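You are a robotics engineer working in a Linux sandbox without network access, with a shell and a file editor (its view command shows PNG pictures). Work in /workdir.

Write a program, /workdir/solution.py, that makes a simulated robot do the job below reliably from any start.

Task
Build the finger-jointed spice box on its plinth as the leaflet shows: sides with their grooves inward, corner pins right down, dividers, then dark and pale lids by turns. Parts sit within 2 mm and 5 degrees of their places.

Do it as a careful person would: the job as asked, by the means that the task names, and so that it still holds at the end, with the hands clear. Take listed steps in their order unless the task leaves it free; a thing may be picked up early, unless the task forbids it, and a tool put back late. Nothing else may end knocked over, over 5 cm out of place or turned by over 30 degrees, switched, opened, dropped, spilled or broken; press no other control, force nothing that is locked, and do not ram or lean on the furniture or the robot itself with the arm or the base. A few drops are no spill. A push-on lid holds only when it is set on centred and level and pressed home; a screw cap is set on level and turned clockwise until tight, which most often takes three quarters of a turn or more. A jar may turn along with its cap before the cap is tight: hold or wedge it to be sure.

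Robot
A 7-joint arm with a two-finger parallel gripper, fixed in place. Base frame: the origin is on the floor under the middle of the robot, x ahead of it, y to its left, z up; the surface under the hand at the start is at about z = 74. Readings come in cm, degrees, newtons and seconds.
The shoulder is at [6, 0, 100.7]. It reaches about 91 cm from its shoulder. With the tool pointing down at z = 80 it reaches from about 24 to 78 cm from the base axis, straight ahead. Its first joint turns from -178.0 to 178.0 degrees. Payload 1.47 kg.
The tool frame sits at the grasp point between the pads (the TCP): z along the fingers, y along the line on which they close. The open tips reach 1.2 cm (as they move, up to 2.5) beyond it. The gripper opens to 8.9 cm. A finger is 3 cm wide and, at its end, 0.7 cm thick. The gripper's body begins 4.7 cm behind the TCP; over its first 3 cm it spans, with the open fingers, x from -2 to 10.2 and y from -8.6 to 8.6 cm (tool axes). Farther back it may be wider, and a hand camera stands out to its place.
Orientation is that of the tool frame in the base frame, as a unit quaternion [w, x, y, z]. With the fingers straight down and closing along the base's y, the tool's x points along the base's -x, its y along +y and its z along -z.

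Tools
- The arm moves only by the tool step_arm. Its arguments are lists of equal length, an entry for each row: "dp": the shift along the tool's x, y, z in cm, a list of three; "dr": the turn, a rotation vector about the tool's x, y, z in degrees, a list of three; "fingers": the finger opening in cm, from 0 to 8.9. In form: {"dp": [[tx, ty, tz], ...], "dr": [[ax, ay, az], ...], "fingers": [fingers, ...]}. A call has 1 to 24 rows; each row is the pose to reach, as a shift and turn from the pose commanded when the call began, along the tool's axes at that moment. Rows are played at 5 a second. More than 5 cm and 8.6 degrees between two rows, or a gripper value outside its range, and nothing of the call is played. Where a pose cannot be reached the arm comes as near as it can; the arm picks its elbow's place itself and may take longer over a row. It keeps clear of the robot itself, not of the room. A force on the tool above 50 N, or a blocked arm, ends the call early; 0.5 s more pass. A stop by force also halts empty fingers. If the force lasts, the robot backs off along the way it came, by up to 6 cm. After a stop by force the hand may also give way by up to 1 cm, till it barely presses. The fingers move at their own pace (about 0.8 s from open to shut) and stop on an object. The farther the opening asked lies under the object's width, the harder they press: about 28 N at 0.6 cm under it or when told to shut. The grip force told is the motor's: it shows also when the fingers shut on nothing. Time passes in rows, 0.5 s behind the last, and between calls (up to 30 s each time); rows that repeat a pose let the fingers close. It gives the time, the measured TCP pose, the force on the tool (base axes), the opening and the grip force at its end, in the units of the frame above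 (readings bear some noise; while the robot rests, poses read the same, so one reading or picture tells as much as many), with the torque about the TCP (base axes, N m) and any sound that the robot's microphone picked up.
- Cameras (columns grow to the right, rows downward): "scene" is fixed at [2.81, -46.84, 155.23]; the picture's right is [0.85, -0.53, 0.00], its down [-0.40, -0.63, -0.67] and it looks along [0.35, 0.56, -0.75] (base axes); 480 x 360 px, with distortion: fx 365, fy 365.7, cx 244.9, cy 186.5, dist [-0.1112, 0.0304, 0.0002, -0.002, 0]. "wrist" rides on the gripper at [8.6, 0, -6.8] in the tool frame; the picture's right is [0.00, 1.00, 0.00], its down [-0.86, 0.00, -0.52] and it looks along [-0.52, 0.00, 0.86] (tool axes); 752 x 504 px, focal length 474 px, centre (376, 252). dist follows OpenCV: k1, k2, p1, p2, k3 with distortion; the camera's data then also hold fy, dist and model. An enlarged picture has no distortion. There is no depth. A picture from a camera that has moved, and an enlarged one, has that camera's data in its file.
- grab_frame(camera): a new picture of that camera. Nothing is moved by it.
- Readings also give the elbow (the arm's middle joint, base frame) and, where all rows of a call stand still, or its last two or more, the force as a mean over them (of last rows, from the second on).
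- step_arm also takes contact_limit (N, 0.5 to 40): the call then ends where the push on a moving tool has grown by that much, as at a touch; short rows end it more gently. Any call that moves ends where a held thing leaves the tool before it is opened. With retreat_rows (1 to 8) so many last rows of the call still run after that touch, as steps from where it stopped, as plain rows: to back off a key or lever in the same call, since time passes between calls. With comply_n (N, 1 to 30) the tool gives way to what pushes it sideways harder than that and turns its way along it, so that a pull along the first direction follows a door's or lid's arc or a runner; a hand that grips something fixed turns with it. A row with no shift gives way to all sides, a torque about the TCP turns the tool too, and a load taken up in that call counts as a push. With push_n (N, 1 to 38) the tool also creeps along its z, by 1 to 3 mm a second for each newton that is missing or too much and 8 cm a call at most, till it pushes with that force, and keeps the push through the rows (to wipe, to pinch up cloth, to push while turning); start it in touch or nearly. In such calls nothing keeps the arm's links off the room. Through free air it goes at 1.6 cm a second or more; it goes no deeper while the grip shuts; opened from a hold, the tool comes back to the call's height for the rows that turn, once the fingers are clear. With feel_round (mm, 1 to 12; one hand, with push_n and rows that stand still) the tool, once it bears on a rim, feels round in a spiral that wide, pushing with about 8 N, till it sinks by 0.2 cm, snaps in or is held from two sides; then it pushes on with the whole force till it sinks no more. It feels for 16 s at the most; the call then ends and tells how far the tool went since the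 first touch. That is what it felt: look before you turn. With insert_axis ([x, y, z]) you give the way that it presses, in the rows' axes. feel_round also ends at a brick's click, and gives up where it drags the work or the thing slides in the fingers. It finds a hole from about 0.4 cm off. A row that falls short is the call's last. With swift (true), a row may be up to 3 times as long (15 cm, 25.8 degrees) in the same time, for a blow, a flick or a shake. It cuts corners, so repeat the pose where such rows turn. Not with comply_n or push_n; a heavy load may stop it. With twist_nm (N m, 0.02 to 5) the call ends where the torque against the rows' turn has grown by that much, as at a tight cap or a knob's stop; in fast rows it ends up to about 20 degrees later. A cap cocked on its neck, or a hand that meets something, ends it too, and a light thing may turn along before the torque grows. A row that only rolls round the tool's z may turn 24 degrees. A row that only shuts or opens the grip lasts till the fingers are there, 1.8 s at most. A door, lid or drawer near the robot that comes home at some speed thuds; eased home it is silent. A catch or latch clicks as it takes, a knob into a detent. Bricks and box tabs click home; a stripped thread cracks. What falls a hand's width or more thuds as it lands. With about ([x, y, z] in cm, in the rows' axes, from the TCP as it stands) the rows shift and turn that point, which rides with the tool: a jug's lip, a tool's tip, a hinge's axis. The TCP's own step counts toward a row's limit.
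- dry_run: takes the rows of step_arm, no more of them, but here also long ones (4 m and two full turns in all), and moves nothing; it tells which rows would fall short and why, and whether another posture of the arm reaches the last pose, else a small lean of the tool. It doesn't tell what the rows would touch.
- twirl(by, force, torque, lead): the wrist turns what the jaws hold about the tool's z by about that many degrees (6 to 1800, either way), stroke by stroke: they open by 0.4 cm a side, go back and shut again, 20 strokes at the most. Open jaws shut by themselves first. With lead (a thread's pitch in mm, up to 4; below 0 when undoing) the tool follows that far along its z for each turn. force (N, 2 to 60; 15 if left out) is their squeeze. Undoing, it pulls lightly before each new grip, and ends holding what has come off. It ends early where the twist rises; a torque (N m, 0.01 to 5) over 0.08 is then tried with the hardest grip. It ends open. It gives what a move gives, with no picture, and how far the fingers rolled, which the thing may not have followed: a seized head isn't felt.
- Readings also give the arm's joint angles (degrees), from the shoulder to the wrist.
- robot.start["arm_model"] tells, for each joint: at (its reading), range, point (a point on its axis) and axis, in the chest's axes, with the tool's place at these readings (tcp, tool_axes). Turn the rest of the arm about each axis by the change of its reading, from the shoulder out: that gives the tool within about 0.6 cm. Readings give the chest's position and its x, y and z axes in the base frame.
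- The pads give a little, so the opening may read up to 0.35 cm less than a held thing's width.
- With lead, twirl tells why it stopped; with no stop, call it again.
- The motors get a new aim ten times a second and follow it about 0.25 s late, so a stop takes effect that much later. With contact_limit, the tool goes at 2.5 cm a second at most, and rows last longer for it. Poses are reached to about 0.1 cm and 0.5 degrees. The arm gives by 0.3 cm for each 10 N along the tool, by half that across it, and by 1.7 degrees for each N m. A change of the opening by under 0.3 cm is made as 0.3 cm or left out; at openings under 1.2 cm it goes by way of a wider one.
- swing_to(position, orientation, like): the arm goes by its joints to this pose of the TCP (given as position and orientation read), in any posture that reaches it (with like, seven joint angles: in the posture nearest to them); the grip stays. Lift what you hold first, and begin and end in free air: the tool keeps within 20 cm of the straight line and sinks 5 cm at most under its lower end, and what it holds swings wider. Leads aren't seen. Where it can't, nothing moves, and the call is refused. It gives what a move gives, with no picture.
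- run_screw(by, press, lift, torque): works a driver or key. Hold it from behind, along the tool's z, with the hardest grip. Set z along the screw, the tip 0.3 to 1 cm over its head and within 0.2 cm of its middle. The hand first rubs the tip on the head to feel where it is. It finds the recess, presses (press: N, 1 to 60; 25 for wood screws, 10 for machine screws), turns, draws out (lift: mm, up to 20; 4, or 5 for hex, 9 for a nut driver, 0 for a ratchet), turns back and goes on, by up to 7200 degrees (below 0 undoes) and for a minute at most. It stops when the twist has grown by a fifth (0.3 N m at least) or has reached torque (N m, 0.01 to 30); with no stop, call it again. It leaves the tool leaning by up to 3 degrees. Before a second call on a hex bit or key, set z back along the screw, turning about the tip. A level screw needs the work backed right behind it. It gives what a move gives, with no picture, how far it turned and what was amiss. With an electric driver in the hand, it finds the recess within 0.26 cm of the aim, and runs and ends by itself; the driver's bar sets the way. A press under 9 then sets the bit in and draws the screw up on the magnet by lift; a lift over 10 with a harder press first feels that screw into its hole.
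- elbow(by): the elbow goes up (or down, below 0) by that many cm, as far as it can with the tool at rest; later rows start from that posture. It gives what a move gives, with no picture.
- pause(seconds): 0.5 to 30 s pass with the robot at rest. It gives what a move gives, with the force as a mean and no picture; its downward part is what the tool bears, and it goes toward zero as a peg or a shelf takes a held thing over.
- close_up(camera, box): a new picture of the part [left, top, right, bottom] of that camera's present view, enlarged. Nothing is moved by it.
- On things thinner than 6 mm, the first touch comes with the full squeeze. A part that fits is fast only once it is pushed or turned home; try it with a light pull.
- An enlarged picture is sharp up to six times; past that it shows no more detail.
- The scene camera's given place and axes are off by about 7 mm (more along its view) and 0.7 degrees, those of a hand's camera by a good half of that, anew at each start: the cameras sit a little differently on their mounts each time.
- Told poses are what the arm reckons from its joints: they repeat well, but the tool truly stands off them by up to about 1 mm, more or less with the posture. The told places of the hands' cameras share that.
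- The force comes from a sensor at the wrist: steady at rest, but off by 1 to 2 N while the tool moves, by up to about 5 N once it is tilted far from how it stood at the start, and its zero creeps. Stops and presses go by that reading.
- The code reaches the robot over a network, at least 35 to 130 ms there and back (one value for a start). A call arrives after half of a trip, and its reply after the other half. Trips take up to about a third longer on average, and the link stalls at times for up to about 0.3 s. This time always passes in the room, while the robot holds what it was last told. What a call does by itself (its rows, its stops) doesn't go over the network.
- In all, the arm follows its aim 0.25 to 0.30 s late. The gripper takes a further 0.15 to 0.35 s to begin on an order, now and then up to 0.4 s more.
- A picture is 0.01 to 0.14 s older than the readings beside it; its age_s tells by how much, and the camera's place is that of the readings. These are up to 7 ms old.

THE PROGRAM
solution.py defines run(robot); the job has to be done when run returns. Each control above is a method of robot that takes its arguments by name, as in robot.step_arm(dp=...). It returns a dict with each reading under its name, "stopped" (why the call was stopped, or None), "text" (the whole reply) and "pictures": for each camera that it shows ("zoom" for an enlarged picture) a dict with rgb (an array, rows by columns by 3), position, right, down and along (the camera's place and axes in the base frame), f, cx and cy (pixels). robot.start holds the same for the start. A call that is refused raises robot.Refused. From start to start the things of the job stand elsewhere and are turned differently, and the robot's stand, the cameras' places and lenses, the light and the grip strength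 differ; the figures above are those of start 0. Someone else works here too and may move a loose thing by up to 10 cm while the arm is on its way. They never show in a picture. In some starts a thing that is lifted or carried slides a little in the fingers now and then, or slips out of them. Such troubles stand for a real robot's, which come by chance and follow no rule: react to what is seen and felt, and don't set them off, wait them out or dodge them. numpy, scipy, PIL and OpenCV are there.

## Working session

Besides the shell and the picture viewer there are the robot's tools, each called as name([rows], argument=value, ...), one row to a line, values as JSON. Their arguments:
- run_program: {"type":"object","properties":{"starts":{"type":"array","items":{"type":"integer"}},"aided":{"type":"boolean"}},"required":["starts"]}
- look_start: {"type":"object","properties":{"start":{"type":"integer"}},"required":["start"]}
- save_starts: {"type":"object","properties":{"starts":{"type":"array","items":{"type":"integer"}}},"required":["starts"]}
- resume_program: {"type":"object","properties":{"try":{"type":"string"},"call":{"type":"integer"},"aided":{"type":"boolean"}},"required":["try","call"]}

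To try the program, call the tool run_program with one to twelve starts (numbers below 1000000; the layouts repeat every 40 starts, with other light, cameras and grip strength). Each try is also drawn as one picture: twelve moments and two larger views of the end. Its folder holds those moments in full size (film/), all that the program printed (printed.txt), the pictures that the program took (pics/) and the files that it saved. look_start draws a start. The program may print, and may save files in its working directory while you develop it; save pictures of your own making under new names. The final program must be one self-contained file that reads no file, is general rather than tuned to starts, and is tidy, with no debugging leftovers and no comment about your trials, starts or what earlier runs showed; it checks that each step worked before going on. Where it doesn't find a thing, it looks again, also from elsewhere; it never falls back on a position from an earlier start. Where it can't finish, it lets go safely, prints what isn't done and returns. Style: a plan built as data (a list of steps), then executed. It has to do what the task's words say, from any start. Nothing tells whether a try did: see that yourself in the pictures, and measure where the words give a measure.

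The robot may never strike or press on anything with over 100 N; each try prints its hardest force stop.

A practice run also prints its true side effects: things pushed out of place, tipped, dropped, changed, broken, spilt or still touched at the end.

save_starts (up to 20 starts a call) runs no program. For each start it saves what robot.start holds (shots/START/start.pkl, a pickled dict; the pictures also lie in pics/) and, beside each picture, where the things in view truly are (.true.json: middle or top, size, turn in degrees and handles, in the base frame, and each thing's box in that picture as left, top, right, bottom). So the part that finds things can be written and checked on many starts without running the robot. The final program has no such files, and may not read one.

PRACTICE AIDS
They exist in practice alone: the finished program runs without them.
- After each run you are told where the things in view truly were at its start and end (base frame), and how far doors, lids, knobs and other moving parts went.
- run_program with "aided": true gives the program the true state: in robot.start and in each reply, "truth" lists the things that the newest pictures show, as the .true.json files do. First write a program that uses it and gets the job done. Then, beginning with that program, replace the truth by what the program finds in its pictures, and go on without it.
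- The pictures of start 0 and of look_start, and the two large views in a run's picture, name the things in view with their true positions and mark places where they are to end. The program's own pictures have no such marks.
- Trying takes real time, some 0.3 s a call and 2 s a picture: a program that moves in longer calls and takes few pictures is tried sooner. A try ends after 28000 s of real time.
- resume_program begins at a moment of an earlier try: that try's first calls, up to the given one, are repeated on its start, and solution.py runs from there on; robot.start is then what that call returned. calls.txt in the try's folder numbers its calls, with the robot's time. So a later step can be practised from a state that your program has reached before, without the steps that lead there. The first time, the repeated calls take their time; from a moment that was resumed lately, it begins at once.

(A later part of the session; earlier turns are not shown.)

run_program(starts=[2,11,15,16,23,30], aided=true)

```text
start 2: the program ran to its end; ended at 41 s after 35 calls; force stops 0; side effects: none; picture: runs/008_start2/film.png
truly, at the start (base frame, cm): long finger-jointed side middle [2.2, 68.4, 77.4], turned 141.0 degrees; short finger-jointed side middle [-5.0, 59.5, 77.4], turned 141.0 degrees; long finger-jointed side middle [5.8, 72.8, 77.4], turned 141.0 degrees; short finger-jointed side middle [-1.4, 64.0, 77.4], turned 141.0 degrees; long divider middle [9.2, 77.1, 76.7], turned -39.0 degrees; cross divider middle [31.8, 21.4, 77.1], turned -60.0 degrees; cross divider middle [36.0, 23.8, 77.1], turned -60.0 degrees; cross divider middle [40.2, 26.2, 77.1], turned -60.0 degrees; brass corner pin middle [46.9, 15.1, 78.8], turned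 -51.0 degrees; brass corner pin middle [50.6, 18.1, 78.8], turned -51.0 degrees; brass corner pin middle [49.9, 11.3, 78.8], turned -51.0 degrees; brass corner pin middle [53.6, 14.3, 78.8], turned -51.0 degrees; walnut bay lid middle [52.5, 38.0, 75.6], turned -52.0 degrees; pine bay lid middle [44.7, 34.1, 75.6], turned -38.0 degrees; walnut bay lid middle [58.5, 25.7, 75.6], turned -45.0 degrees; pine bay lid middle [67.0, 36.5, 75.6], turned 144.0 degrees
truly, at the end (base frame, cm): long finger-jointed side middle [2.2, 68.4, 77.4], turned 141.0 degrees; short finger-jointed side middle [-5.0, 59.5, 77.4], turned 141.0 degrees; long finger-jointed side middle [5.8, 72.8, 77.4], turned 141.0 degrees; short finger-jointed side middle [-1.4, 64.0, 77.4], turned 141.0 degrees; long divider middle [9.2, 77.1, 76.7], turned -39.0 degrees; cross divider middle [31.8, 21.4, 77.1], turned -60.0 degrees; cross divider middle [36.0, 23.8, 77.1], turned -60.0 degrees; cross divider middle [40.2, 26.2, 77.1], turned -60.0 degrees; brass corner pin middle [46.9, 15.1, 78.8], turned -51.0 degrees; brass corner pin middle [50.6, 18.1, 78.8], turned -51.0 degrees; brass corner pin middle [49.9, 11.3, 78.8], turned -51.0 degrees; brass corner pin middle [53.6, 14.3, 78.8], turned -51.0 degrees; walnut bay lid middle [52.5, 38.0, 75.6], turned -52.0 degrees; pine bay lid middle [44.7, 34.1, 75.6], turned -38.0 degrees; walnut bay lid middle [58.5, 25.7, 75.6], turned -45.0 degrees; pine bay lid middle [67.0, 36.5, 75.6], turned 144.0 degrees
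.0 F [0.4, 0.0, 0.0] q [-7.3, -34.7, 9.7, 134.8, 8.9, 48.9, -6.7] t 7.7
go [ 38.28  27.08 111.84] [220 -31   0] err [ 0.01  0.04 -0.03] [-0.03  0.02 -0.09] w 8.88 0.0 F [0.0, 0.0, 0.2] q [13.6, -36.9, 20.2, 134.4, 19.9, 50.8, -15.2] t 10.2
go [ 16.91  40.7  111.84] [255 -31   0] err [-0.07  0.02  0.02] [ 0.   -0.19  0.19] w 8.88 0.1 F [-0.4, -0.2, -0.1] q [34.8, -40.9, 29.7, 133.5, 30.8, 54.7, -23.6] t 12.6
go [ -0.55  65.65 103.24] [225 -31   0] err [ 0.03 -0.05 -0.03] [ 0.06 -0.08 -0.23] w 8.88 0.0 F [-0.2, 0.4, 0.0] q [80.0, 26.4, 31.4, 82.1, -45.4, 65.9, 78.2] t 16.2
go [ 21.75  48.54 112.62] [225 -36   0] err [ 0.   -0.05  0.02] [-0.09  0.15  0.  ] w 8.88 0.2 F [-0.6, 0.1, 0.3] q [61.1, -16.9, 15.1, 120.5, -19.1, 46.2, 41.6] t 18.8
go [ 44.51  26.65 112.08] [225 -31   0] err [-0.02 -0.09 -0.02] [ 0.06 -0.24  0.  ] w 8.88 0.0 F [-0.2, 0.2, 0.3] q [58.4, -26.8, -21.7, 127.5, -7.0, 46.6, -5.5] t 21.6
go [39.82 17.72 99.23] [225 -25   0] err [-0.01 -0.01  0.01] [-0.   -0.03  0.19] w 8.88 0.1 F [-0.5, 0.4, 0.4] q [51.4, -39.0, -26.0, 152.6, -13.6, 39.8, -9.3] t 23.6
{}
go [18.2  44.99 97.25] [225   0   0] err [ 0.1  -0.03 -0.01] [ 0.04 -0.11  0.13] w 8.88 0.1 F [0.0, -0.3, -0.1] q [66.6, -0.8, 8.2, 117.0, -0.1, 63.8, 29.7] t 26.9
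go [18.2  44.99 97.25] [225   0   0] err [ 0.08 -0.03 -0.02] [-0.06 -0.15  0.13] w 8.88 0.0 F [0.1, -0.2, -0.1] q [66.6, -0.8, 8.2, 117.0, -0.1, 63.8, 29.7] t 28.5
    [18.13, 45.01, 97.21] [0.001, 0.924, 0.384, 0.001]
    [18.13, 45.01, 97.22] [0.001, 0.924, 0.384, 0.001]
    [18.13, 45.01, 97.22] [0.001, 0.924, 0.384, 0.001]
N [ 8.627e+00  2.000e-03 -6.651e+00] [-5.168e-01  6.000e-04  8.561e-01] [-0.0013  1.     -0.0014]
go [18.7  44.99 96.25] [225   0   0] err [-0.02  0.    0.  ] [-0.17 -0.19  0.03] w 8.88 0.0 F [-0.3, 0.2, 0.1] q [66.3, 0.0, 8.1, 117.7, -0.2, 62.3, 29.4] t 33.0
    [18.68, 44.98, 96.25] [0.001, 0.924, 0.384, 0.001]
    [18.68, 44.99, 96.25] [0.001, 0.924, 0.384, 0.001]
    [18.68, 44.98, 96.25] [0.001, 0.924, 0.384, 0.001]
N [ 8.62  -0.019 -6.651] [-5.167e-01  4.000e-04  8.561e-01] [-0.0011  1.0001 -0.0012]
go [18.2  44.99 95.25] [225   0   0] err [ 0.01 -0.03 -0.02] [-0.06 -0.15  0.13] w 8.88 0.1 F [-0.5, 0.2, 0.6] q [66.5, 0.2, 8.4, 119.2, -0.3, 60.6, 29.9] t 37.4
    [18.2, 44.95, 95.26] [0.001, 0.924, 0.384, 0.001]
    [18.2, 44.95, 95.25] [0.001, 0.924, 0.384, 0.001]
    [18.2, 44.95, 95.25] [0.001, 0.924, 0.384, 0.001]
N [ 8.648 -0.019 -6.681] [-5.167e-01  5.000e-04  8.561e-01] [-0.0011  1.     -0.0013]

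start 11: the program ran to its end; ended at 38 s after 35 calls; force stops 0; side effects: none; picture: runs/008_start11/film.png
truly, at the start (base frame, cm): long finger-jointed side middle [43.8, 62.9, 77.4], turned 87.0 degrees; short finger-jointed side middle [32.4, 63.5, 77.4], turned 87.0 degrees; long finger-jointed side middle [49.5, 62.6, 77.4], turned 87.0 degrees; short finger-jointed side middle [38.1, 63.2, 77.4], turned 87.0 degrees; long divider middle [55.0, 62.3, 76.7], turned -93.0 degrees; cross divider middle [31.6, 3.8, 77.1], turned -96.0 degrees; cross divider middle [36.4, 3.3, 77.1], turned -96.0 degrees; cross divider middle [41.2, 2.8, 77.1], turned -96.0 degrees; brass corner pin middle [39.1, -10.0, 78.8], turned -95.0 degrees; brass corner pin middle [43.9, -10.4, 78.8], turned -95.0 degrees; brass corner pin middle [38.7, -14.8, 78.8], turned -95.0 degrees; brass corner pin middle [43.5, -15.2, 78.8], turned -95.0 degrees; walnut bay lid middle [70.2, 2.8, 75.6], turned 179.0 degrees; pine bay lid middle [52.2, 5.9, 75.6], turned -105.0 degrees; walnut bay lid middle [55.9, -5.2, 75.6], turned -172.0 degrees; pine bay lid middle [72.8, -16.4, 75.6], turned 22.0 degrees
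truly, at the end (base frame, cm): long finger-jointed side middle [43.8, 62.9, 77.4], turned 87.0 degrees; short finger-jointed side middle [32.4, 63.5, 77.4], turned 87.0 degrees; long finger-jointed side middle [49.5, 62.6, 77.4], turned 87.0 degrees; short finger-jointed side middle [38.1, 63.2, 77.4], turned 87.0 degrees; long divider middle [55.0, 62.3, 76.7], turned -93.0 degrees; cross divider middle [31.6, 3.8, 77.1], turned -96.0 degrees; cross divider middle [36.4, 3.3, 77.1], turned -96.0 degrees; cross divider middle [41.2, 2.8, 77.1], turned -96.0 degrees; brass corner pin middle [39.1, -10.0, 78.8], turned -95.0 degrees; brass corner pin middle [43.9, -10.4, 78.8], turned -95.0 degrees; brass corner pin middle [38.7, -14.8, 78.8], turned -95.0 degrees; brass corner pin middle [43.5, -15.2, 78.8], turned -95.0 degrees; walnut bay lid middle [70.2, 2.8, 75.6], turned 179.0 degrees; pine bay lid middle [52.2, 5.9, 75.6], turned -105.0 degrees; walnut bay lid middle [55.9, -5.2, 75.6], turned -172.0 degrees; pine bay lid middle [72.8, -16.4, 75.6], turned 22.0 degrees
3 -0.02] [-0.04  0.01 -0.14] w 8.89 0.1 F [0.0, 0.6, -0.2] q [-7.3, -34.9, 9.7, 135.0, 9.2, 48.8, -7.0] t 8.0
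go [ 38.28  27.08 111.84] [220 -31   0] err [-0.03  0.03 -0.04] [0.11 0.19 0.08] w 8.89 0.0 F [-0.4, -0.2, -0.4] q [13.5, -36.9, 20.2, 134.4, 20.3, 51.0, -15.5] t 10.2
go [ 16.91  40.7  111.84] [255 -31   0] err [-0.02  0.   -0.01] [-0.13  0.02  0.07] w 8.89 0.0 F [-0.4, 0.0, -0.1] q [34.3, -40.8, 29.8, 133.4, 31.2, 55.0, -23.9] t 12.5
go [ 39.91  62.9  103.24] [180 -31   0] err [-0.02  0.07  0.03] [-0.19  0.04 -0.17] w 8.89 0.1 F [0.3, 0.3, 0.0] q [-84.7, -55.8, 119.7, 49.3, 20.4, 75.4, 56.7] t 15.6
go [ 43.7   33.17 112.62] [180 -36   0] err [-0.04  0.05  0.01] [ 0.07 -0.    0.14] w 8.89 0.0 F [0.1, 0.5, 0.0] q [-19.7, -31.1, 57.2, 117.5, 4.6, 51.1, 38.2] t 18.0
go [ 47.6   -0.43 112.08] [180 -31   0] err [-0.06 -0.   -0.02] [ 0.06 -0.21 -0.22] w 8.89 0.0 F [0.0, 0.3, 0.0] q [-11.1, -36.0, 8.0, 135.6, 8.5, 49.2, -6.9] t 20.7
go [34.8  -3.7  99.23] [180 -25   0] err [ 0.02  0.03 -0.04] [ 0.14 -0.07 -0.09] w 8.89 0.1 F [0.4, 0.5, -0.2] q [-12.1, -61.7, 1.9, 165.7, 8.0, 51.5, -14.3] t 22.8
{}
go [38.67 33.17 97.25] [180   0   0] err [-0.02  0.1   0.  ] [ 0.11 -0.34 -0.11] w 8.89 0.1 F [0.2, -0.3, 0.0] q [-10.8, -1.8, 55.9, 117.2, 1.5, 63.5, 44.5] t 25.4
go [38.67 33.17 97.25] [180   0   0] err [0.02 0.04 0.  ] [ 0.23 -0.34 -0.23] w 8.89 0.1 F [0.0, -0.6, -0.1] q [-10.8, -1.9, 55.7, 117.3, 1.7, 63.4, 44.3] t 26.2
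    [38.69, 33.21, 97.26] [-0.002, 1.0, -0.002, 0.003]
    [38.69, 33.21, 97.26] [-0.002, 1.0, -0.002, 0.003]
    [38.69, 33.21, 97.26] [-0.002, 1.0, -0.002, 0.003]
N [ 8.681  0.039 -6.678] [-0.5181  0.0014  0.8553] [ 0.001  1.    -0.001]
go [39.17 33.17 96.25] [180   0   0] err [-0.04  0.1   0.02] [-0.11  0.   -0.23] w 8.89 0.1 F [-0.2, -0.3, 0.7] q [-10.6, 0.7, 56.0, 117.2, -0.7, 62.4, 45.8] t 30.4
    [39.14, 33.25, 96.26] [0.001, 1.0, -0.002, 0.001]
    [39.14, 33.25, 96.26] [0.001, 1.0, -0.002, 0.001]
    [39.14, 33.25, 96.26] [0.001, 1.0, -0.002, 0.001]
N [ 8.703e+00 -1.000e-03 -6.693e+00] [-0.5184 -0.      0.8551] [1.2e-03 1.0e+00 9.0e-04]
go [38.67 33.17 95.25] [180   0   0] err [ 0.04  0.02 -0.01] [-0.11 -0.11 -0.23] w 8.89 0.1 F [0.0, 0.5, -0.2] q [-10.4, 0.3, 56.0, 119.2, -0.4, 60.6, 46.0] t 34.4
    [38.7, 33.18, 95.23] [0.001, 1.0, -0.002, 0.001]
    [38.7, 33.18, 95.22] [0.001, 1.0, -0.002, 0.0]
    [38.7, 33.18, 95.22] [0.001, 1.0, -0.002, 0.0]
N [ 8.67   0.019 -6.69 ] [-5.169e-01 -2.000e-04  8.561e-01] [1.e-03 1.e+00 8.e-04]

start 15: the program ran to its end; ended at 41 s after 35 calls; force stops 0; side effects: none; picture: runs/008_start15/film.png
truly, at the start (base frame, cm): long finger-jointed side middle [40.5, 43.1, 77.4], turned 95.0 degrees; short finger-jointed side middle [29.1, 42.0, 77.4], turned 95.0 degrees; long finger-jointed side middle [46.2, 43.6, 77.4], turned 95.0 degrees; short finger-jointed side middle [34.8, 42.6, 77.4], turned 95.0 degrees; long divider middle [51.6, 44.2, 76.7], turned -85.0 degrees; cross divider middle [28.3, -16.0, 77.1], turned -84.0 degrees; cross divider middle [33.1, -15.5, 77.1], turned -84.0 degrees; cross divider middle [37.8, -15.0, 77.1], turned -84.0 degrees; brass corner pin middle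 [29.7, -26.8, 78.8], turned -100.0 degrees; brass corner pin middle [34.4, -27.6, 78.8], turned -100.0 degrees; brass corner pin middle [28.8, -31.5, 78.8], turned -100.0 degrees; walnut bay lid middle [55.1, -12.2, 75.6], turned -90.0 degrees; pine bay lid middle [46.4, -14.8, 75.6], turned -81.0 degrees; walnut bay lid middle [44.2, -32.6, 75.6], turned 160.0 degrees; pine bay lid middle [69.9, -17.6, 75.6], turned 31.0 degrees; walnut plinth middle [41.8, 10.3, 75.8], turned -90.0 degrees
truly, at the end (base frame, cm): long finger-jointed side middle [40.5, 43.1, 77.4], turned 95.0 degrees; short finger-jointed side middle [29.1, 42.0, 77.4], turned 95.0 degrees; long finger-jointed side middle [46.2, 43.6, 77.4], turned 95.0 degrees; short finger-jointed side middle [34.8, 42.6, 77.4], turned 95.0 degrees; long divider middle [51.6, 44.2, 76.7], turned -85.0 degrees; cross divider middle [28.3, -16.0, 77.1], turned -84.0 degrees; cross divider middle [33.1, -15.5, 77.1], turned -84.0 degrees; cross divider middle [37.8, -15.0, 77.1], turned -84.0 degrees; brass corner pin middle [29.7, -26.8, 78.8], turned -100.0 degrees; brass corner pin middle [34.4, -27.6, 78.8], turned -100.0 degrees; brass corner pin middle [28.8, -31.5, 78.8], turned -100.0 degrees; brass corner pin middle [33.6, -32.3, 78.8], turned -100.0 degrees; walnut bay lid middle [55.1, -12.2, 75.6], turned -90.0 degrees; walnut bay lid middle [44.2, -32.6, 75.6], turned 160.0 degrees; pine bay lid middle [69.9, -17.6, 75.6], turned 31.0 degrees; walnut plinth middle [41.8, 10.3, 75.8], turned -90.0 degrees
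err [-0.08  0.04  0.02] [-0.08 -0.18 -0.15] w 8.88 0.1 F [1.2, 0.7, 0.7] q [34.3, -41.0, 30.0, 133.5, 30.9, 54.8, -23.4] t 13.3
go [ 36.61  43.1  103.24] [180 -31   0] err [ 0.01 -0.02 -0.  ] [-0.14  0.15  0.08] w 8.88 0.0 F [0.8, 0.3, 0.3] q [20.0, -1.1, 44.2, 113.9, -32.4, 57.1, 79.9] t 17.0
go [ 40.38  13.66 112.62] [180 -36   0] err [-0.04 -0.03 -0.02] [-0.11 -0.25 -0.04] w 8.88 0.0 F [1.0, 0.5, 0.4] q [23.0, -46.3, 5.3, 142.3, -15.5, 52.4, 33.8] t 19.6
go [ 41.1  -17.67 112.08] [180 -31   0] err [-0.04 -0.02 -0.05] [0.   0.04 0.  ] w 8.88 0.0 F [1.1, 0.4, 0.4] q [18.9, -50.4, -36.7, 134.5, -23.6, 58.8, -7.4] t 22.1
go [ 31.5  -22.5   99.23] [180 -25   0] err [-0.    0.   -0.02] [ 0.06 -0.07  0.25] w 8.88 0.0 F [0.7, 0.5, 0.3] q [6.1, -62.3, -48.4, 152.0, -34.5, 58.2, -17.5] t 24.1
{'walnut plinth': {'name': 'walnut plinth', 'centre': [41.8, 10.3, 75.8], 'size': [25.5, 14.4, 1.9], 'yaw': -90.0, 'tilt': 0, 'foot_top_z': [74.9, 76.8]}, 'slotted board': {'name': 'slotted board', 'centre': [40.3, 43.1, 74.9], 'size': [26.2, 27.0, 1.8], 'yaw': -85.0, 'tilt': 0, 'foot_top_z': [74.0, 75.8]}}
go [35.36 13.66 97.25] [180   0   0] err [ 0.03 -0.08  0.05] [ 0.23 -0.23 -0.11] w 8.88 0.1 F [0.2, 0.3, -0.1] q [30.6, -29.4, -5.1, 143.3, -2.7, 65.8, 27.3] t 27.5
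go [35.36 13.66 97.25] [180   0   0] err [-0.03  0.01  0.  ] [ 0.11 -0.11 -0.11] w 8.88 0.0 F [0.2, 0.3, -0.2] q [30.7, -29.4, -5.0, 143.3, -2.6, 65.8, 27.5] t 29.1
    [35.33, 13.66, 97.25] [-0.001, 1.0, -0.001, 0.001]
    [35.33, 13.66, 97.25] [-0.001, 1.0, -0.001, 0.001]
    [35.33, 13.66, 97.25] [-0.001, 1.0, -0.001, 0.001]
N [ 8.643  0.019 -6.673] [-0.5188  0.      0.8549] [3.e-04 1.e+00 2.e-04]
go [35.86 13.66 96.25] [180   0   0] err [ 0.02 -0.02 -0.03] [ 0.11 -0.11 -0.11] w 8.88 0.1 F [-0.2, 0.0, 0.0] q [30.5, -27.7, -5.3, 143.9, -2.7, 63.7, 27.0] t 33.4
    [35.87, 13.65, 96.23] [-0.001, 1.0, -0.001, 0.001]
    [35.87, 13.65, 96.23] [-0.001, 1.0, -0.001, 0.001]
    [35.87, 13.65, 96.23] [-0.001, 1.0, -0.001, 0.001]
N [ 8.663  0.039 -6.683] [-5.191e-01  1.000e-04  8.548e-01] [ 2.e-04  1.e+00 -0.e+00]
go [35.36 13.66 95.25] [180   0   0] err [0.02 0.05 0.01] [ 0.11 -0.11 -0.11] w 8.88 0.0 F [0.0, 0.0, 0.2] q [30.5, -28.2, -5.0, 145.9, -2.6, 62.1, 27.4] t 37.6
    [35.38, 13.7, 95.26] [-0.001, 1.0, -0.001, 0.001]
    [35.38, 13.7, 95.26] [-0.001, 1.0, -0.001, 0.001]
    [35.38, 13.7, 95.26] [-0.001, 1.0, -0.001, 0.001]
N [ 8.613  0.069 -6.643] [-5.191e-01  3.000e-04  8.547e-01] [ 4.e-04  1.e+00 -2.e-04]

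start 16: the program ran to its end; ended at 38 s after 35 calls; force stops 0; side effects: none; picture: runs/008_start16/film.png
truly, at the start (base frame, cm): long finger-jointed side middle [53.5, 52.0, 77.4], turned 98.0 degrees; short finger-jointed side middle [42.2, 50.4, 77.4], turned 98.0 degrees; long finger-jointed side middle [59.2, 52.8, 77.4], turned 98.0 degrees; short finger-jointed side middle [47.9, 51.2, 77.4], turned 98.0 degrees; long divider middle [64.6, 53.5, 76.7], turned -82.0 degrees; cross divider middle [39.0, -4.3, 77.1], turned -94.0 degrees; cross divider middle [43.8, -4.6, 77.1], turned -94.0 degrees; cross divider middle [48.6, -4.9, 77.1], turned -94.0 degrees; brass corner pin middle [46.7, -17.8, 78.8], turned -90.0 degrees; brass corner pin middle [51.5, -17.8, 78.8], turned -90.0 degrees; brass corner pin middle [46.7, -22.6, 78.8], turned -90.0 degrees; brass corner pin middle [51.5, -22.6, 78.8], turned -90.0 degrees; walnut bay lid middle [70.2, -5.3, 75.6], turned -96.0 degrees; pine bay lid middle [55.3, -7.2, 75.6], turned -90.0 degrees; walnut bay lid middle [62.8, -20.7, 75.6], turned 70.0 degrees; pine bay lid middle [83.8, -22.6, 75.6], turned -107.0 degrees
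truly, at the end (base frame, cm): long finger-jointed side middle [53.5, 52.0, 77.4], turned 98.0 degrees; short finger-jointed side middle [42.2, 50.4, 77.4], turned 98.0 degrees; long finger-jointed side middle [59.2, 52.8, 77.4], turned 98.0 degrees; short finger-jointed side middle [47.9, 51.2, 77.4], turned 98.0 degrees; long divider middle [64.6, 53.5, 76.7], turned -82.0 degrees; cross divider middle [39.0, -4.3, 77.1], turned -94.0 degrees; cross divider middle [43.8, -4.6, 77.1], turned -94.0 degrees; cross divider middle [48.6, -4.9, 77.1], turned -94.0 degrees; brass corner pin middle [46.7, -17.8, 78.8], turned -90.0 degrees; brass corner pin middle [51.5, -17.8, 78.8], turned -90.0 degrees; brass corner pin middle [46.7, -22.6, 78.8], turned -90.0 degrees; brass corner pin middle [51.5, -22.6, 78.8], turned -90.0 degrees; walnut bay lid middle [70.2, -5.3, 75.6], turned -96.0 degrees; pine bay lid middle [55.3, -7.2, 75.6], turned -90.0 degrees; walnut bay lid middle [62.8, -20.7, 75.6], turned 70.0 degrees; walnut plinth middle [56.8, 20.3, 75.8], turned -90.0 degrees
0.01 -0.13  0.12] w 8.88 0.0 F [0.0, -2.7, -1.1] q [-7.1, -34.8, 9.4, 134.9, 9.2, 48.7, -7.1] t 8.1
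go [ 38.28  27.08 111.84] [220 -31   0] err [-0.07  0.01  0.03] [-0.01  0.03 -0.19] w 8.88 0.0 F [-0.9, -2.1, -1.0] q [13.4, -37.1, 20.3, 134.4, 20.1, 51.0, -15.1] t 10.4
go [ 16.91  40.7  111.84] [255 -31   0] err [-0.06  0.01 -0.06] [-0.06  0.07  0.18] w 8.88 0.0 F [-1.1, -0.5, -1.1] q [34.7, -40.8, 29.6, 133.5, 31.0, 54.8, -23.7] t 12.7
go [ 49.61  52.   103.24] [180 -31   0] err [-0.01 -0.05 -0.  ] [-0.19  0.15 -0.17] w 8.88 0.0 F [0.0, -2.8, -0.8] q [-80.9, -42.9, 116.3, 78.1, 16.7, 58.0, 44.3] t 15.8
go [ 52.27  23.5  112.62] [180 -36   0] err [ 0.01 -0.02  0.  ] [0.22 0.11 0.07] w 8.88 0.1 F [-0.1, -3.0, -1.0] q [-27.0, -25.4, 50.7, 119.6, 6.3, 43.8, 23.4] t 18.3
go [ 53.77  -9.94 112.08] [180 -31   0] err [ 0.02  0.01 -0.04] [ 0.22 -0.1   0.06] w 8.88 0.0 F [0.3, -2.5, -0.9] q [-25.9, -20.6, 9.7, 123.6, 16.0, 47.6, -23.5] t 21.0
go [ 42.2  -11.6   99.23] [180 -25   0] err [-0.05  0.01 -0.07] [ 0.09 -0.18  0.14] w 8.88 0.1 F [0.4, -2.0, -0.5] q [-25.1, -35.6, 3.3, 152.8, 17.4, 40.5, -33.1] t 22.9
{}
go [47.25 23.5  97.25] [180   0   0] err [-0.03  0.07  0.  ] [ 0.11 -0.11  0.  ] w 8.88 0.1 F [0.1, -0.3, -0.3] q [-20.2, 1.2, 50.3, 115.2, -0.9, 63.9, 30.5] t 25.3
go [47.25 23.5  97.25] [180   0   0] err [-0.01  0.01  0.01] [ 0.11 -0.11  0.11] w 8.88 0.1 F [0.0, -0.1, -0.3] q [-20.2, 1.1, 50.2, 115.2, -0.9, 63.9, 30.3] t 26.1
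    [47.24, 23.51, 97.26] [-0.001, 1.0, 0.001, 0.001]
    [47.24, 23.51, 97.26] [-0.001, 1.0, 0.001, 0.001]
    [47.24, 23.51, 97.26] [-0.001, 1.0, 0.001, 0.001]
N [ 8.623  0.014 -6.693] [-0.5182  0.0022  0.8553] [ 0.0011  1.     -0.002 ]
go [47.75 23.5  96.25] [180   0   0] err [-0.06  0.09 -0.06] [ 0.11 -0.    0.11] w 8.88 0.1 F [-0.1, 0.1, 0.2] q [-19.8, 3.2, 50.1, 115.4, -2.7, 62.5, 31.4] t 30.2
    [47.69, 23.56, 96.22] [-0.001, 1.0, 0.001, 0.001]
    [47.69, 23.57, 96.22] [-0.001, 1.0, 0.001, 0.001]
    [47.69, 23.57, 96.22] [-0.001, 1.0, 0.001, 0.001]
N [ 8.683  0.044 -6.693] [-0.5181  0.0019  0.8553] [ 8.0e-04  1.0e+00 -1.8e-03]
go [47.25 23.5  95.25] [180   0   0] err [0.02 0.03 0.03] [ 0.11 -0.11  0.11] w 8.88 0.0 F [0.2, -0.1, 0.1] q [-19.7, 2.8, 50.1, 117.3, -2.4, 60.8, 31.4] t 34.3
    [47.26, 23.52, 95.27] [-0.001, 1.0, 0.001, 0.001]
    [47.26, 23.52, 95.27] [-0.001, 1.0, 0.001, 0.001]
    [47.26, 23.52, 95.27] [-0.001, 1.0, 0.001, 0.001]
N [ 8.683  0.024 -6.673] [-0.5183  0.002   0.8552] [ 8.0e-04  1.0e+00 -1.9e-03]

start 23: the program ran to its end; ended at 40 s after 35 calls; force stops 0; side effects: none; picture: runs/008_start23/film.png
truly, at the start (base frame, cm): long finger-jointed side middle [41.9, 37.9, 77.4], turned 95.0 degrees; short finger-jointed side middle [30.5, 36.8, 77.4], turned 95.0 degrees; long finger-jointed side middle [47.5, 38.4, 77.4], turned 95.0 degrees; short finger-jointed side middle [36.2, 37.4, 77.4], turned 95.0 degrees; long divider middle [53.0, 39.0, 76.7], turned -85.0 degrees; cross divider middle [25.3, -20.8, 77.1], turned -76.0 degrees; cross divider middle [30.0, -19.6, 77.1], turned -76.0 degrees; cross divider middle [34.6, -18.5, 77.1], turned -76.0 degrees; brass corner pin middle [31.9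, -32.5, 78.8], turned -103.0 degrees; brass corner pin middle [36.6, -33.6, 78.8], turned -103.0 degrees; brass corner pin middle [30.8, -37.2, 78.8], turned -103.0 degrees; brass corner pin middle [35.5, -38.3, 78.8], turned -103.0 degrees; walnut bay lid middle [54.7, -18.4, 75.6], turned -80.0 degrees; pine bay lid middle [45.9, -18.5, 75.6], turned -85.0 degrees; walnut bay lid middle [44.0, -34.7, 75.6], turned -91.0 degrees; pine bay lid middle [60.3, -37.0, 75.6], turned 113.0 degrees
truly, at the end (base frame, cm): long finger-jointed side middle [41.9, 37.9, 77.4], turned 95.0 degrees; short finger-jointed side middle [30.5, 36.8, 77.4], turned 95.0 degrees; long finger-jointed side middle [47.5, 38.4, 77.4], turned 95.0 degrees; short finger-jointed side middle [36.2, 37.4, 77.4], turned 95.0 degrees; long divider middle [53.0, 39.0, 76.7], turned -85.0 degrees; cross divider middle [25.3, -20.8, 77.1], turned -76.0 degrees; cross divider middle [30.0, -19.6, 77.1], turned -76.0 degrees; cross divider middle [34.6, -18.5, 77.1], turned -76.0 degrees; brass corner pin middle [31.9, -32.5, 78.8], turned -103.0 degrees; brass corner pin middle [36.6, -33.6, 78.8], turned -103.0 degrees; brass corner pin middle [35.5, -38.3, 78.8], turned -103.0 degrees; pine bay lid middle [45.9, -18.5, 75.6], turned -85.0 degrees; pine bay lid middle [60.3, -37.0, 75.6], turned 113.0 degrees; walnut plinth middle [41.8, 5.3, 75.8], turned -90.0 degrees; small slotted board middle [30.0, -19.6, 74.9], turned -76.0 degrees; slotted board middle [41.7, 37.9, 74.9], turned -85.0 degrees
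[ 0.04 -0.13  0.01] w 8.89 0.1 F [1.0, 0.4, 0.2] q [-7.0, -34.9, 9.3, 135.0, 9.0, 48.7, -6.9] t 8.1
go [ 38.28  27.08 111.84] [220 -31   0] err [-0.03  0.02  0.01] [ 0.   -0.09 -0.1 ] w 8.89 0.1 F [1.0, 0.7, 0.1] q [13.7, -37.0, 20.2, 134.4, 19.8, 50.9, -15.1] t 10.5
go [ 16.91  40.7  111.84] [255 -31   0] err [ 0.   -0.02 -0.03] [ 0.28 -0.04 -0.18] w 8.89 0.0 F [0.9, 1.0, -0.1] q [34.8, -41.0, 29.6, 133.9, 31.1, 54.4, -23.5] t 12.9
go [ 38.01  37.9  103.24] [180 -31   0] err [-0.01 -0.02 -0.03] [ 0.03  0.26 -0.11] w 8.89 0.1 F [0.7, 0.7, 0.4] q [-19.0, -29.8, 68.6, 124.2, 5.3, 47.2, 49.0] t 16.0
go [ 39.52   9.   112.62] [180 -36   0] err [-0.02  0.03 -0.06] [0.   0.11 0.36] w 8.89 0.0 F [1.0, 0.3, 0.4] q [0.1, -54.7, 14.3, 145.9, 5.8, 52.5, 9.9] t 18.6
go [ 38.24 -23.93 112.08] [180 -31   0] err [-0.01 -0.01 -0.04] [ 0.06 -0.21 -0.22] w 8.89 0.0 F [1.0, 0.7, 0.2] q [-3.0, -40.9, -32.2, 131.9, -4.7, 57.3, -31.7] t 21.5
go [ 28.4  -26.6   99.23] [180 -25   0] err [ 0.06  0.02 -0.01] [-0.14 -0.07  0.09] w 8.89 0.0 F [0.8, 0.5, 0.2] q [-13.9, -48.5, -41.5, 150.3, -14.1, 52.7, -42.1] t 23.4
{}
go [34.5   9.   97.25] [180   0   0] err [-0.03 -0.04 -0.03] [-0.   -0.34 -0.11] w 8.89 0.1 F [-0.2, 0.0, 0.0] q [2.2, -35.9, 13.0, 147.2, 8.2, 68.0, 9.9] t 26.8
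go [34.5   9.   97.25] [180   0   0] err [ 0.05  0.01 -0.02] [-0.   -0.34 -0.11] w 8.89 0.1 F [-0.1, -0.1, 0.1] q [2.2, -35.7, 13.1, 147.0, 8.2, 68.0, 10.0] t 28.4
    [34.55, 9.01, 97.23] [0.0, 1.0, -0.001, 0.003]
    [34.55, 9.01, 97.23] [0.0, 1.0, -0.001, 0.003]
    [34.55, 9.01, 97.23] [0.0, 1.0, -0.001, 0.003]
N [ 8.680e+00  3.000e-03 -6.708e+00] [-5.182e-01 -7.000e-04  8.552e-01] [-1.6e-03  1.0e+00 -2.0e-04]
go [35.    9.   96.25] [180   0   0] err [0.03 0.03 0.04] [-0.   -0.23 -0.11] w 8.89 0.0 F [0.0, 0.0, -0.1] q [2.1, -34.3, 13.3, 147.6, 8.1, 65.9, 10.0] t 32.7
    [34.99, 8.99, 96.21] [0.0, 1.0, -0.001, 0.003]
    [34.99, 8.99, 96.21] [0.0, 1.0, -0.001, 0.003]
    [34.99, 8.99, 96.21] [0.0, 1.0, -0.001, 0.003]
N [ 8.7    0.013 -6.678] [-5.183e-01 -5.000e-04  8.552e-01] [-1.2e-03  1.0e+00 -2.0e-04]
go [34.5   9.   95.25] [180   0   0] err [0.04 0.02 0.05] [-0.   -0.34 -0.11] w 8.89 0.0 F [0.0, 0.0, 0.2] q [2.4, -34.9, 13.5, 149.7, 8.5, 64.4, 10.0] t 36.9
    [34.52, 9.01, 95.29] [0.0, 1.0, -0.001, 0.003]
    [34.52, 9.01, 95.29] [0.0, 1.0, -0.001, 0.003]
    [34.52, 9.01, 95.29] [0.0, 1.0, -0.001, 0.003]
N [ 8.660e+00  3.000e-03 -6.688e+00] [-5.183e-01 -6.000e-04  8.551e-01] [-0.0012  1.     -0.    ]

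start 30: the program ran to its end; ended at 38 s after 35 calls; force stops 0; side effects: none; picture: runs/008_start30/film.png
truly, at the start (base frame, cm): long finger-jointed side middle [45.4, 41.1, 77.4], turned 83.0 degrees; short finger-jointed side middle [34.1, 42.4, 77.4], turned 83.0 degrees; long finger-jointed side middle [51.0, 40.4, 77.4], turned 83.0 degrees; short finger-jointed side middle [39.7, 41.7, 77.4], turned 83.0 degrees; long divider middle [56.5, 39.8, 76.7], turned -97.0 degrees; cross divider middle [31.5, -13.5, 77.1], turned -103.0 degrees; cross divider middle [36.2, -14.6, 77.1], turned -103.0 degrees; cross divider middle [40.9, -15.7, 77.1], turned -103.0 degrees; brass corner pin middle [32.7, -26.5, 78.8], turned -90.0 degrees; brass corner pin middle [37.5, -26.5, 78.8], turned -90.0 degrees; brass corner pin middle [32.6, -31.3, 78.8], turned -90.0 degrees; brass corner pin middle [37.4, -31.3, 78.8], turned -90.0 degrees; walnut bay lid middle [60.1, -17.1, 75.6], turned -102.0 degrees; pine bay lid middle [50.5, -13.5, 75.6], turned -98.0 degrees; walnut bay lid middle [49.3, -30.1, 75.6], turned -88.0 degrees; pine bay lid middle [63.5, -31.9, 75.6], turned -63.0 degrees
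truly, at the end (base frame, cm): long finger-jointed side middle [45.4, 41.1, 77.4], turned 83.0 degrees; short finger-jointed side middle [34.1, 42.4, 77.4], turned 83.0 degrees; long finger-jointed side middle [51.0, 40.4, 77.4], turned 83.0 degrees; short finger-jointed side middle [39.7, 41.7, 77.4], turned 83.0 degrees; long divider middle [56.5, 39.8, 76.7], turned -97.0 degrees; cross divider middle [31.5, -13.5, 77.1], turned -103.0 degrees; cross divider middle [36.2, -14.6, 77.1], turned -103.0 degrees; cross divider middle [40.9, -15.7, 77.1], turned -103.0 degrees; brass corner pin middle [32.7, -26.5, 78.8], turned -90.0 degrees; brass corner pin middle [37.5, -26.5, 78.8], turned -90.0 degrees; brass corner pin middle [32.6, -31.3, 78.8], turned -90.0 degrees; brass corner pin middle [37.4, -31.3, 78.8], turned -90.0 degrees; walnut bay lid middle [60.1, -17.1, 75.6], turned -102.0 degrees; pine bay lid middle [50.5, -13.5, 75.6], turned -98.0 degrees; walnut bay lid middle [49.3, -30.1, 75.6], turned -88.0 degrees; pine bay lid middle [63.5, -31.9, 75.6], turned -63.0 degrees
0.0 F [-0.4, 0.1, -0.4] q [-7.3, -34.9, 9.6, 134.9, 9.0, 48.9, -7.0] t 8.0
go [ 38.28  27.08 111.84] [220 -31   0] err [-0.03  0.05  0.03] [-0.17 -0.03 -0.01] w 8.89 0.0 F [-0.3, 0.3, -0.4] q [13.4, -36.9, 20.4, 134.3, 19.9, 51.0, -15.2] t 10.2
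go [ 16.91  40.7  111.84] [255 -31   0] err [-0.02  0.03 -0.01] [ 0.03 -0.13 -0.06] w 8.89 0.0 F [-0.3, 0.3, -0.2] q [34.4, -41.0, 29.9, 133.6, 31.2, 54.6, -23.8] t 12.5
go [ 41.51  41.1  103.24] [180 -31   0] err [ 0.02 -0.02 -0.  ] [-0.19  0.04 -0.17] w 8.89 0.1 F [-0.4, 0.2, -0.3] q [-37.5, -27.9, 84.5, 114.9, 5.3, 47.3, 48.5] t 15.5
go [ 44.4   13.4  112.62] [180 -36   0] err [-0.03  0.01 -0.02] [ 0.04 -0.22 -0.11] w 8.89 0.0 F [-0.4, 0.3, -0.6] q [-7.6, -43.7, 24.8, 138.7, 10.0, 47.0, 11.8] t 18.0
go [ 43.56 -19.49 112.08] [180 -31   0] err [ 0.03 -0.04  0.01] [-0.11  0.15 -0.03] w 8.89 0.0 F [-0.2, 0.3, -0.4] q [-11.3, -32.8, -18.4, 131.1, 5.8, 53.0, -31.6] t 20.6
go [ 34.6  -21.6   99.23] [180 -25   0] err [-0.04 -0.01 -0.02] [-0.02 -0.07  0.11] w 8.89 0.0 F [-0.4, 0.3, -0.3] q [-18.1, -41.1, -25.2, 152.7, -0.4, 46.0, -40.4] t 22.5
{}
go [39.38 13.4  97.25] [180   0   0] err [ 0.01 -0.06  0.03] [ 0.    0.23 -0.23] w 8.89 0.1 F [-0.2, 0.0, -0.1] q [-3.6, -23.3, 22.6, 137.0, 9.7, 65.2, 13.4] t 25.5
go [39.38 13.4  97.25] [180   0   0] err [0.05 0.01 0.03] [ 0.    0.23 -0.11] w 8.89 0.0 F [-0.3, 0.0, 0.0] q [-3.6, -23.1, 22.8, 136.8, 9.7, 65.2, 13.5] t 27.1
    [39.44, 13.41, 97.28] [0.0, 1.0, -0.001, -0.002]
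    [39.44, 13.41, 97.28] [0.0, 1.0, -0.001, -0.002]
    [39.44, 13.41, 97.28] [0.0, 1.0, -0.001, -0.002]
N [ 8.603  0.013 -6.664] [-5.173e-01 -5.000e-04  8.558e-01] [-5.e-04  1.e+00  3.e-04]
go [39.88 13.4  96.25] [180   0   0] err [-0.02 -0.04  0.  ] [ 0.    0.34 -0.11] w 8.89 0.1 F [-0.2, 0.1, 0.0] q [-3.8, -21.6, 23.0, 137.4, 9.4, 63.3, 13.6] t 31.0
    [39.89, 13.42, 96.25] [0.0, 1.0, -0.001, -0.002]
    [39.89, 13.42, 96.24] [0.0, 1.0, -0.001, -0.002]
    [39.89, 13.42, 96.24] [0.0, 1.0, -0.001, -0.002]
N [ 8.643e+00 -7.000e-03 -6.665e+00] [-5.174e-01 -7.000e-04  8.558e-01] [-5.e-04  1.e+00  4.e-04]
go [39.38 13.4  95.25] [180   0   0] err [ 0.01 -0.05  0.  ] [ 0.    0.23 -0.23] w 8.89 0.1 F [0.0, 0.4, -0.1] q [-3.5, -22.0, 23.2, 139.4, 9.7, 61.6, 13.6] t 35.0
    [39.35, 13.39, 95.22] [0.0, 1.0, -0.001, -0.002]
    [39.35, 13.39, 95.21] [0.0, 1.0, -0.001, -0.002]
    [39.35, 13.39, 95.22] [0.0, 1.0, -0.001, -0.002]
N [ 8.643  0.013 -6.685] [-5.177e-01 -6.000e-04  8.555e-01] [-6.e-04  1.e+00  2.e-04]
```

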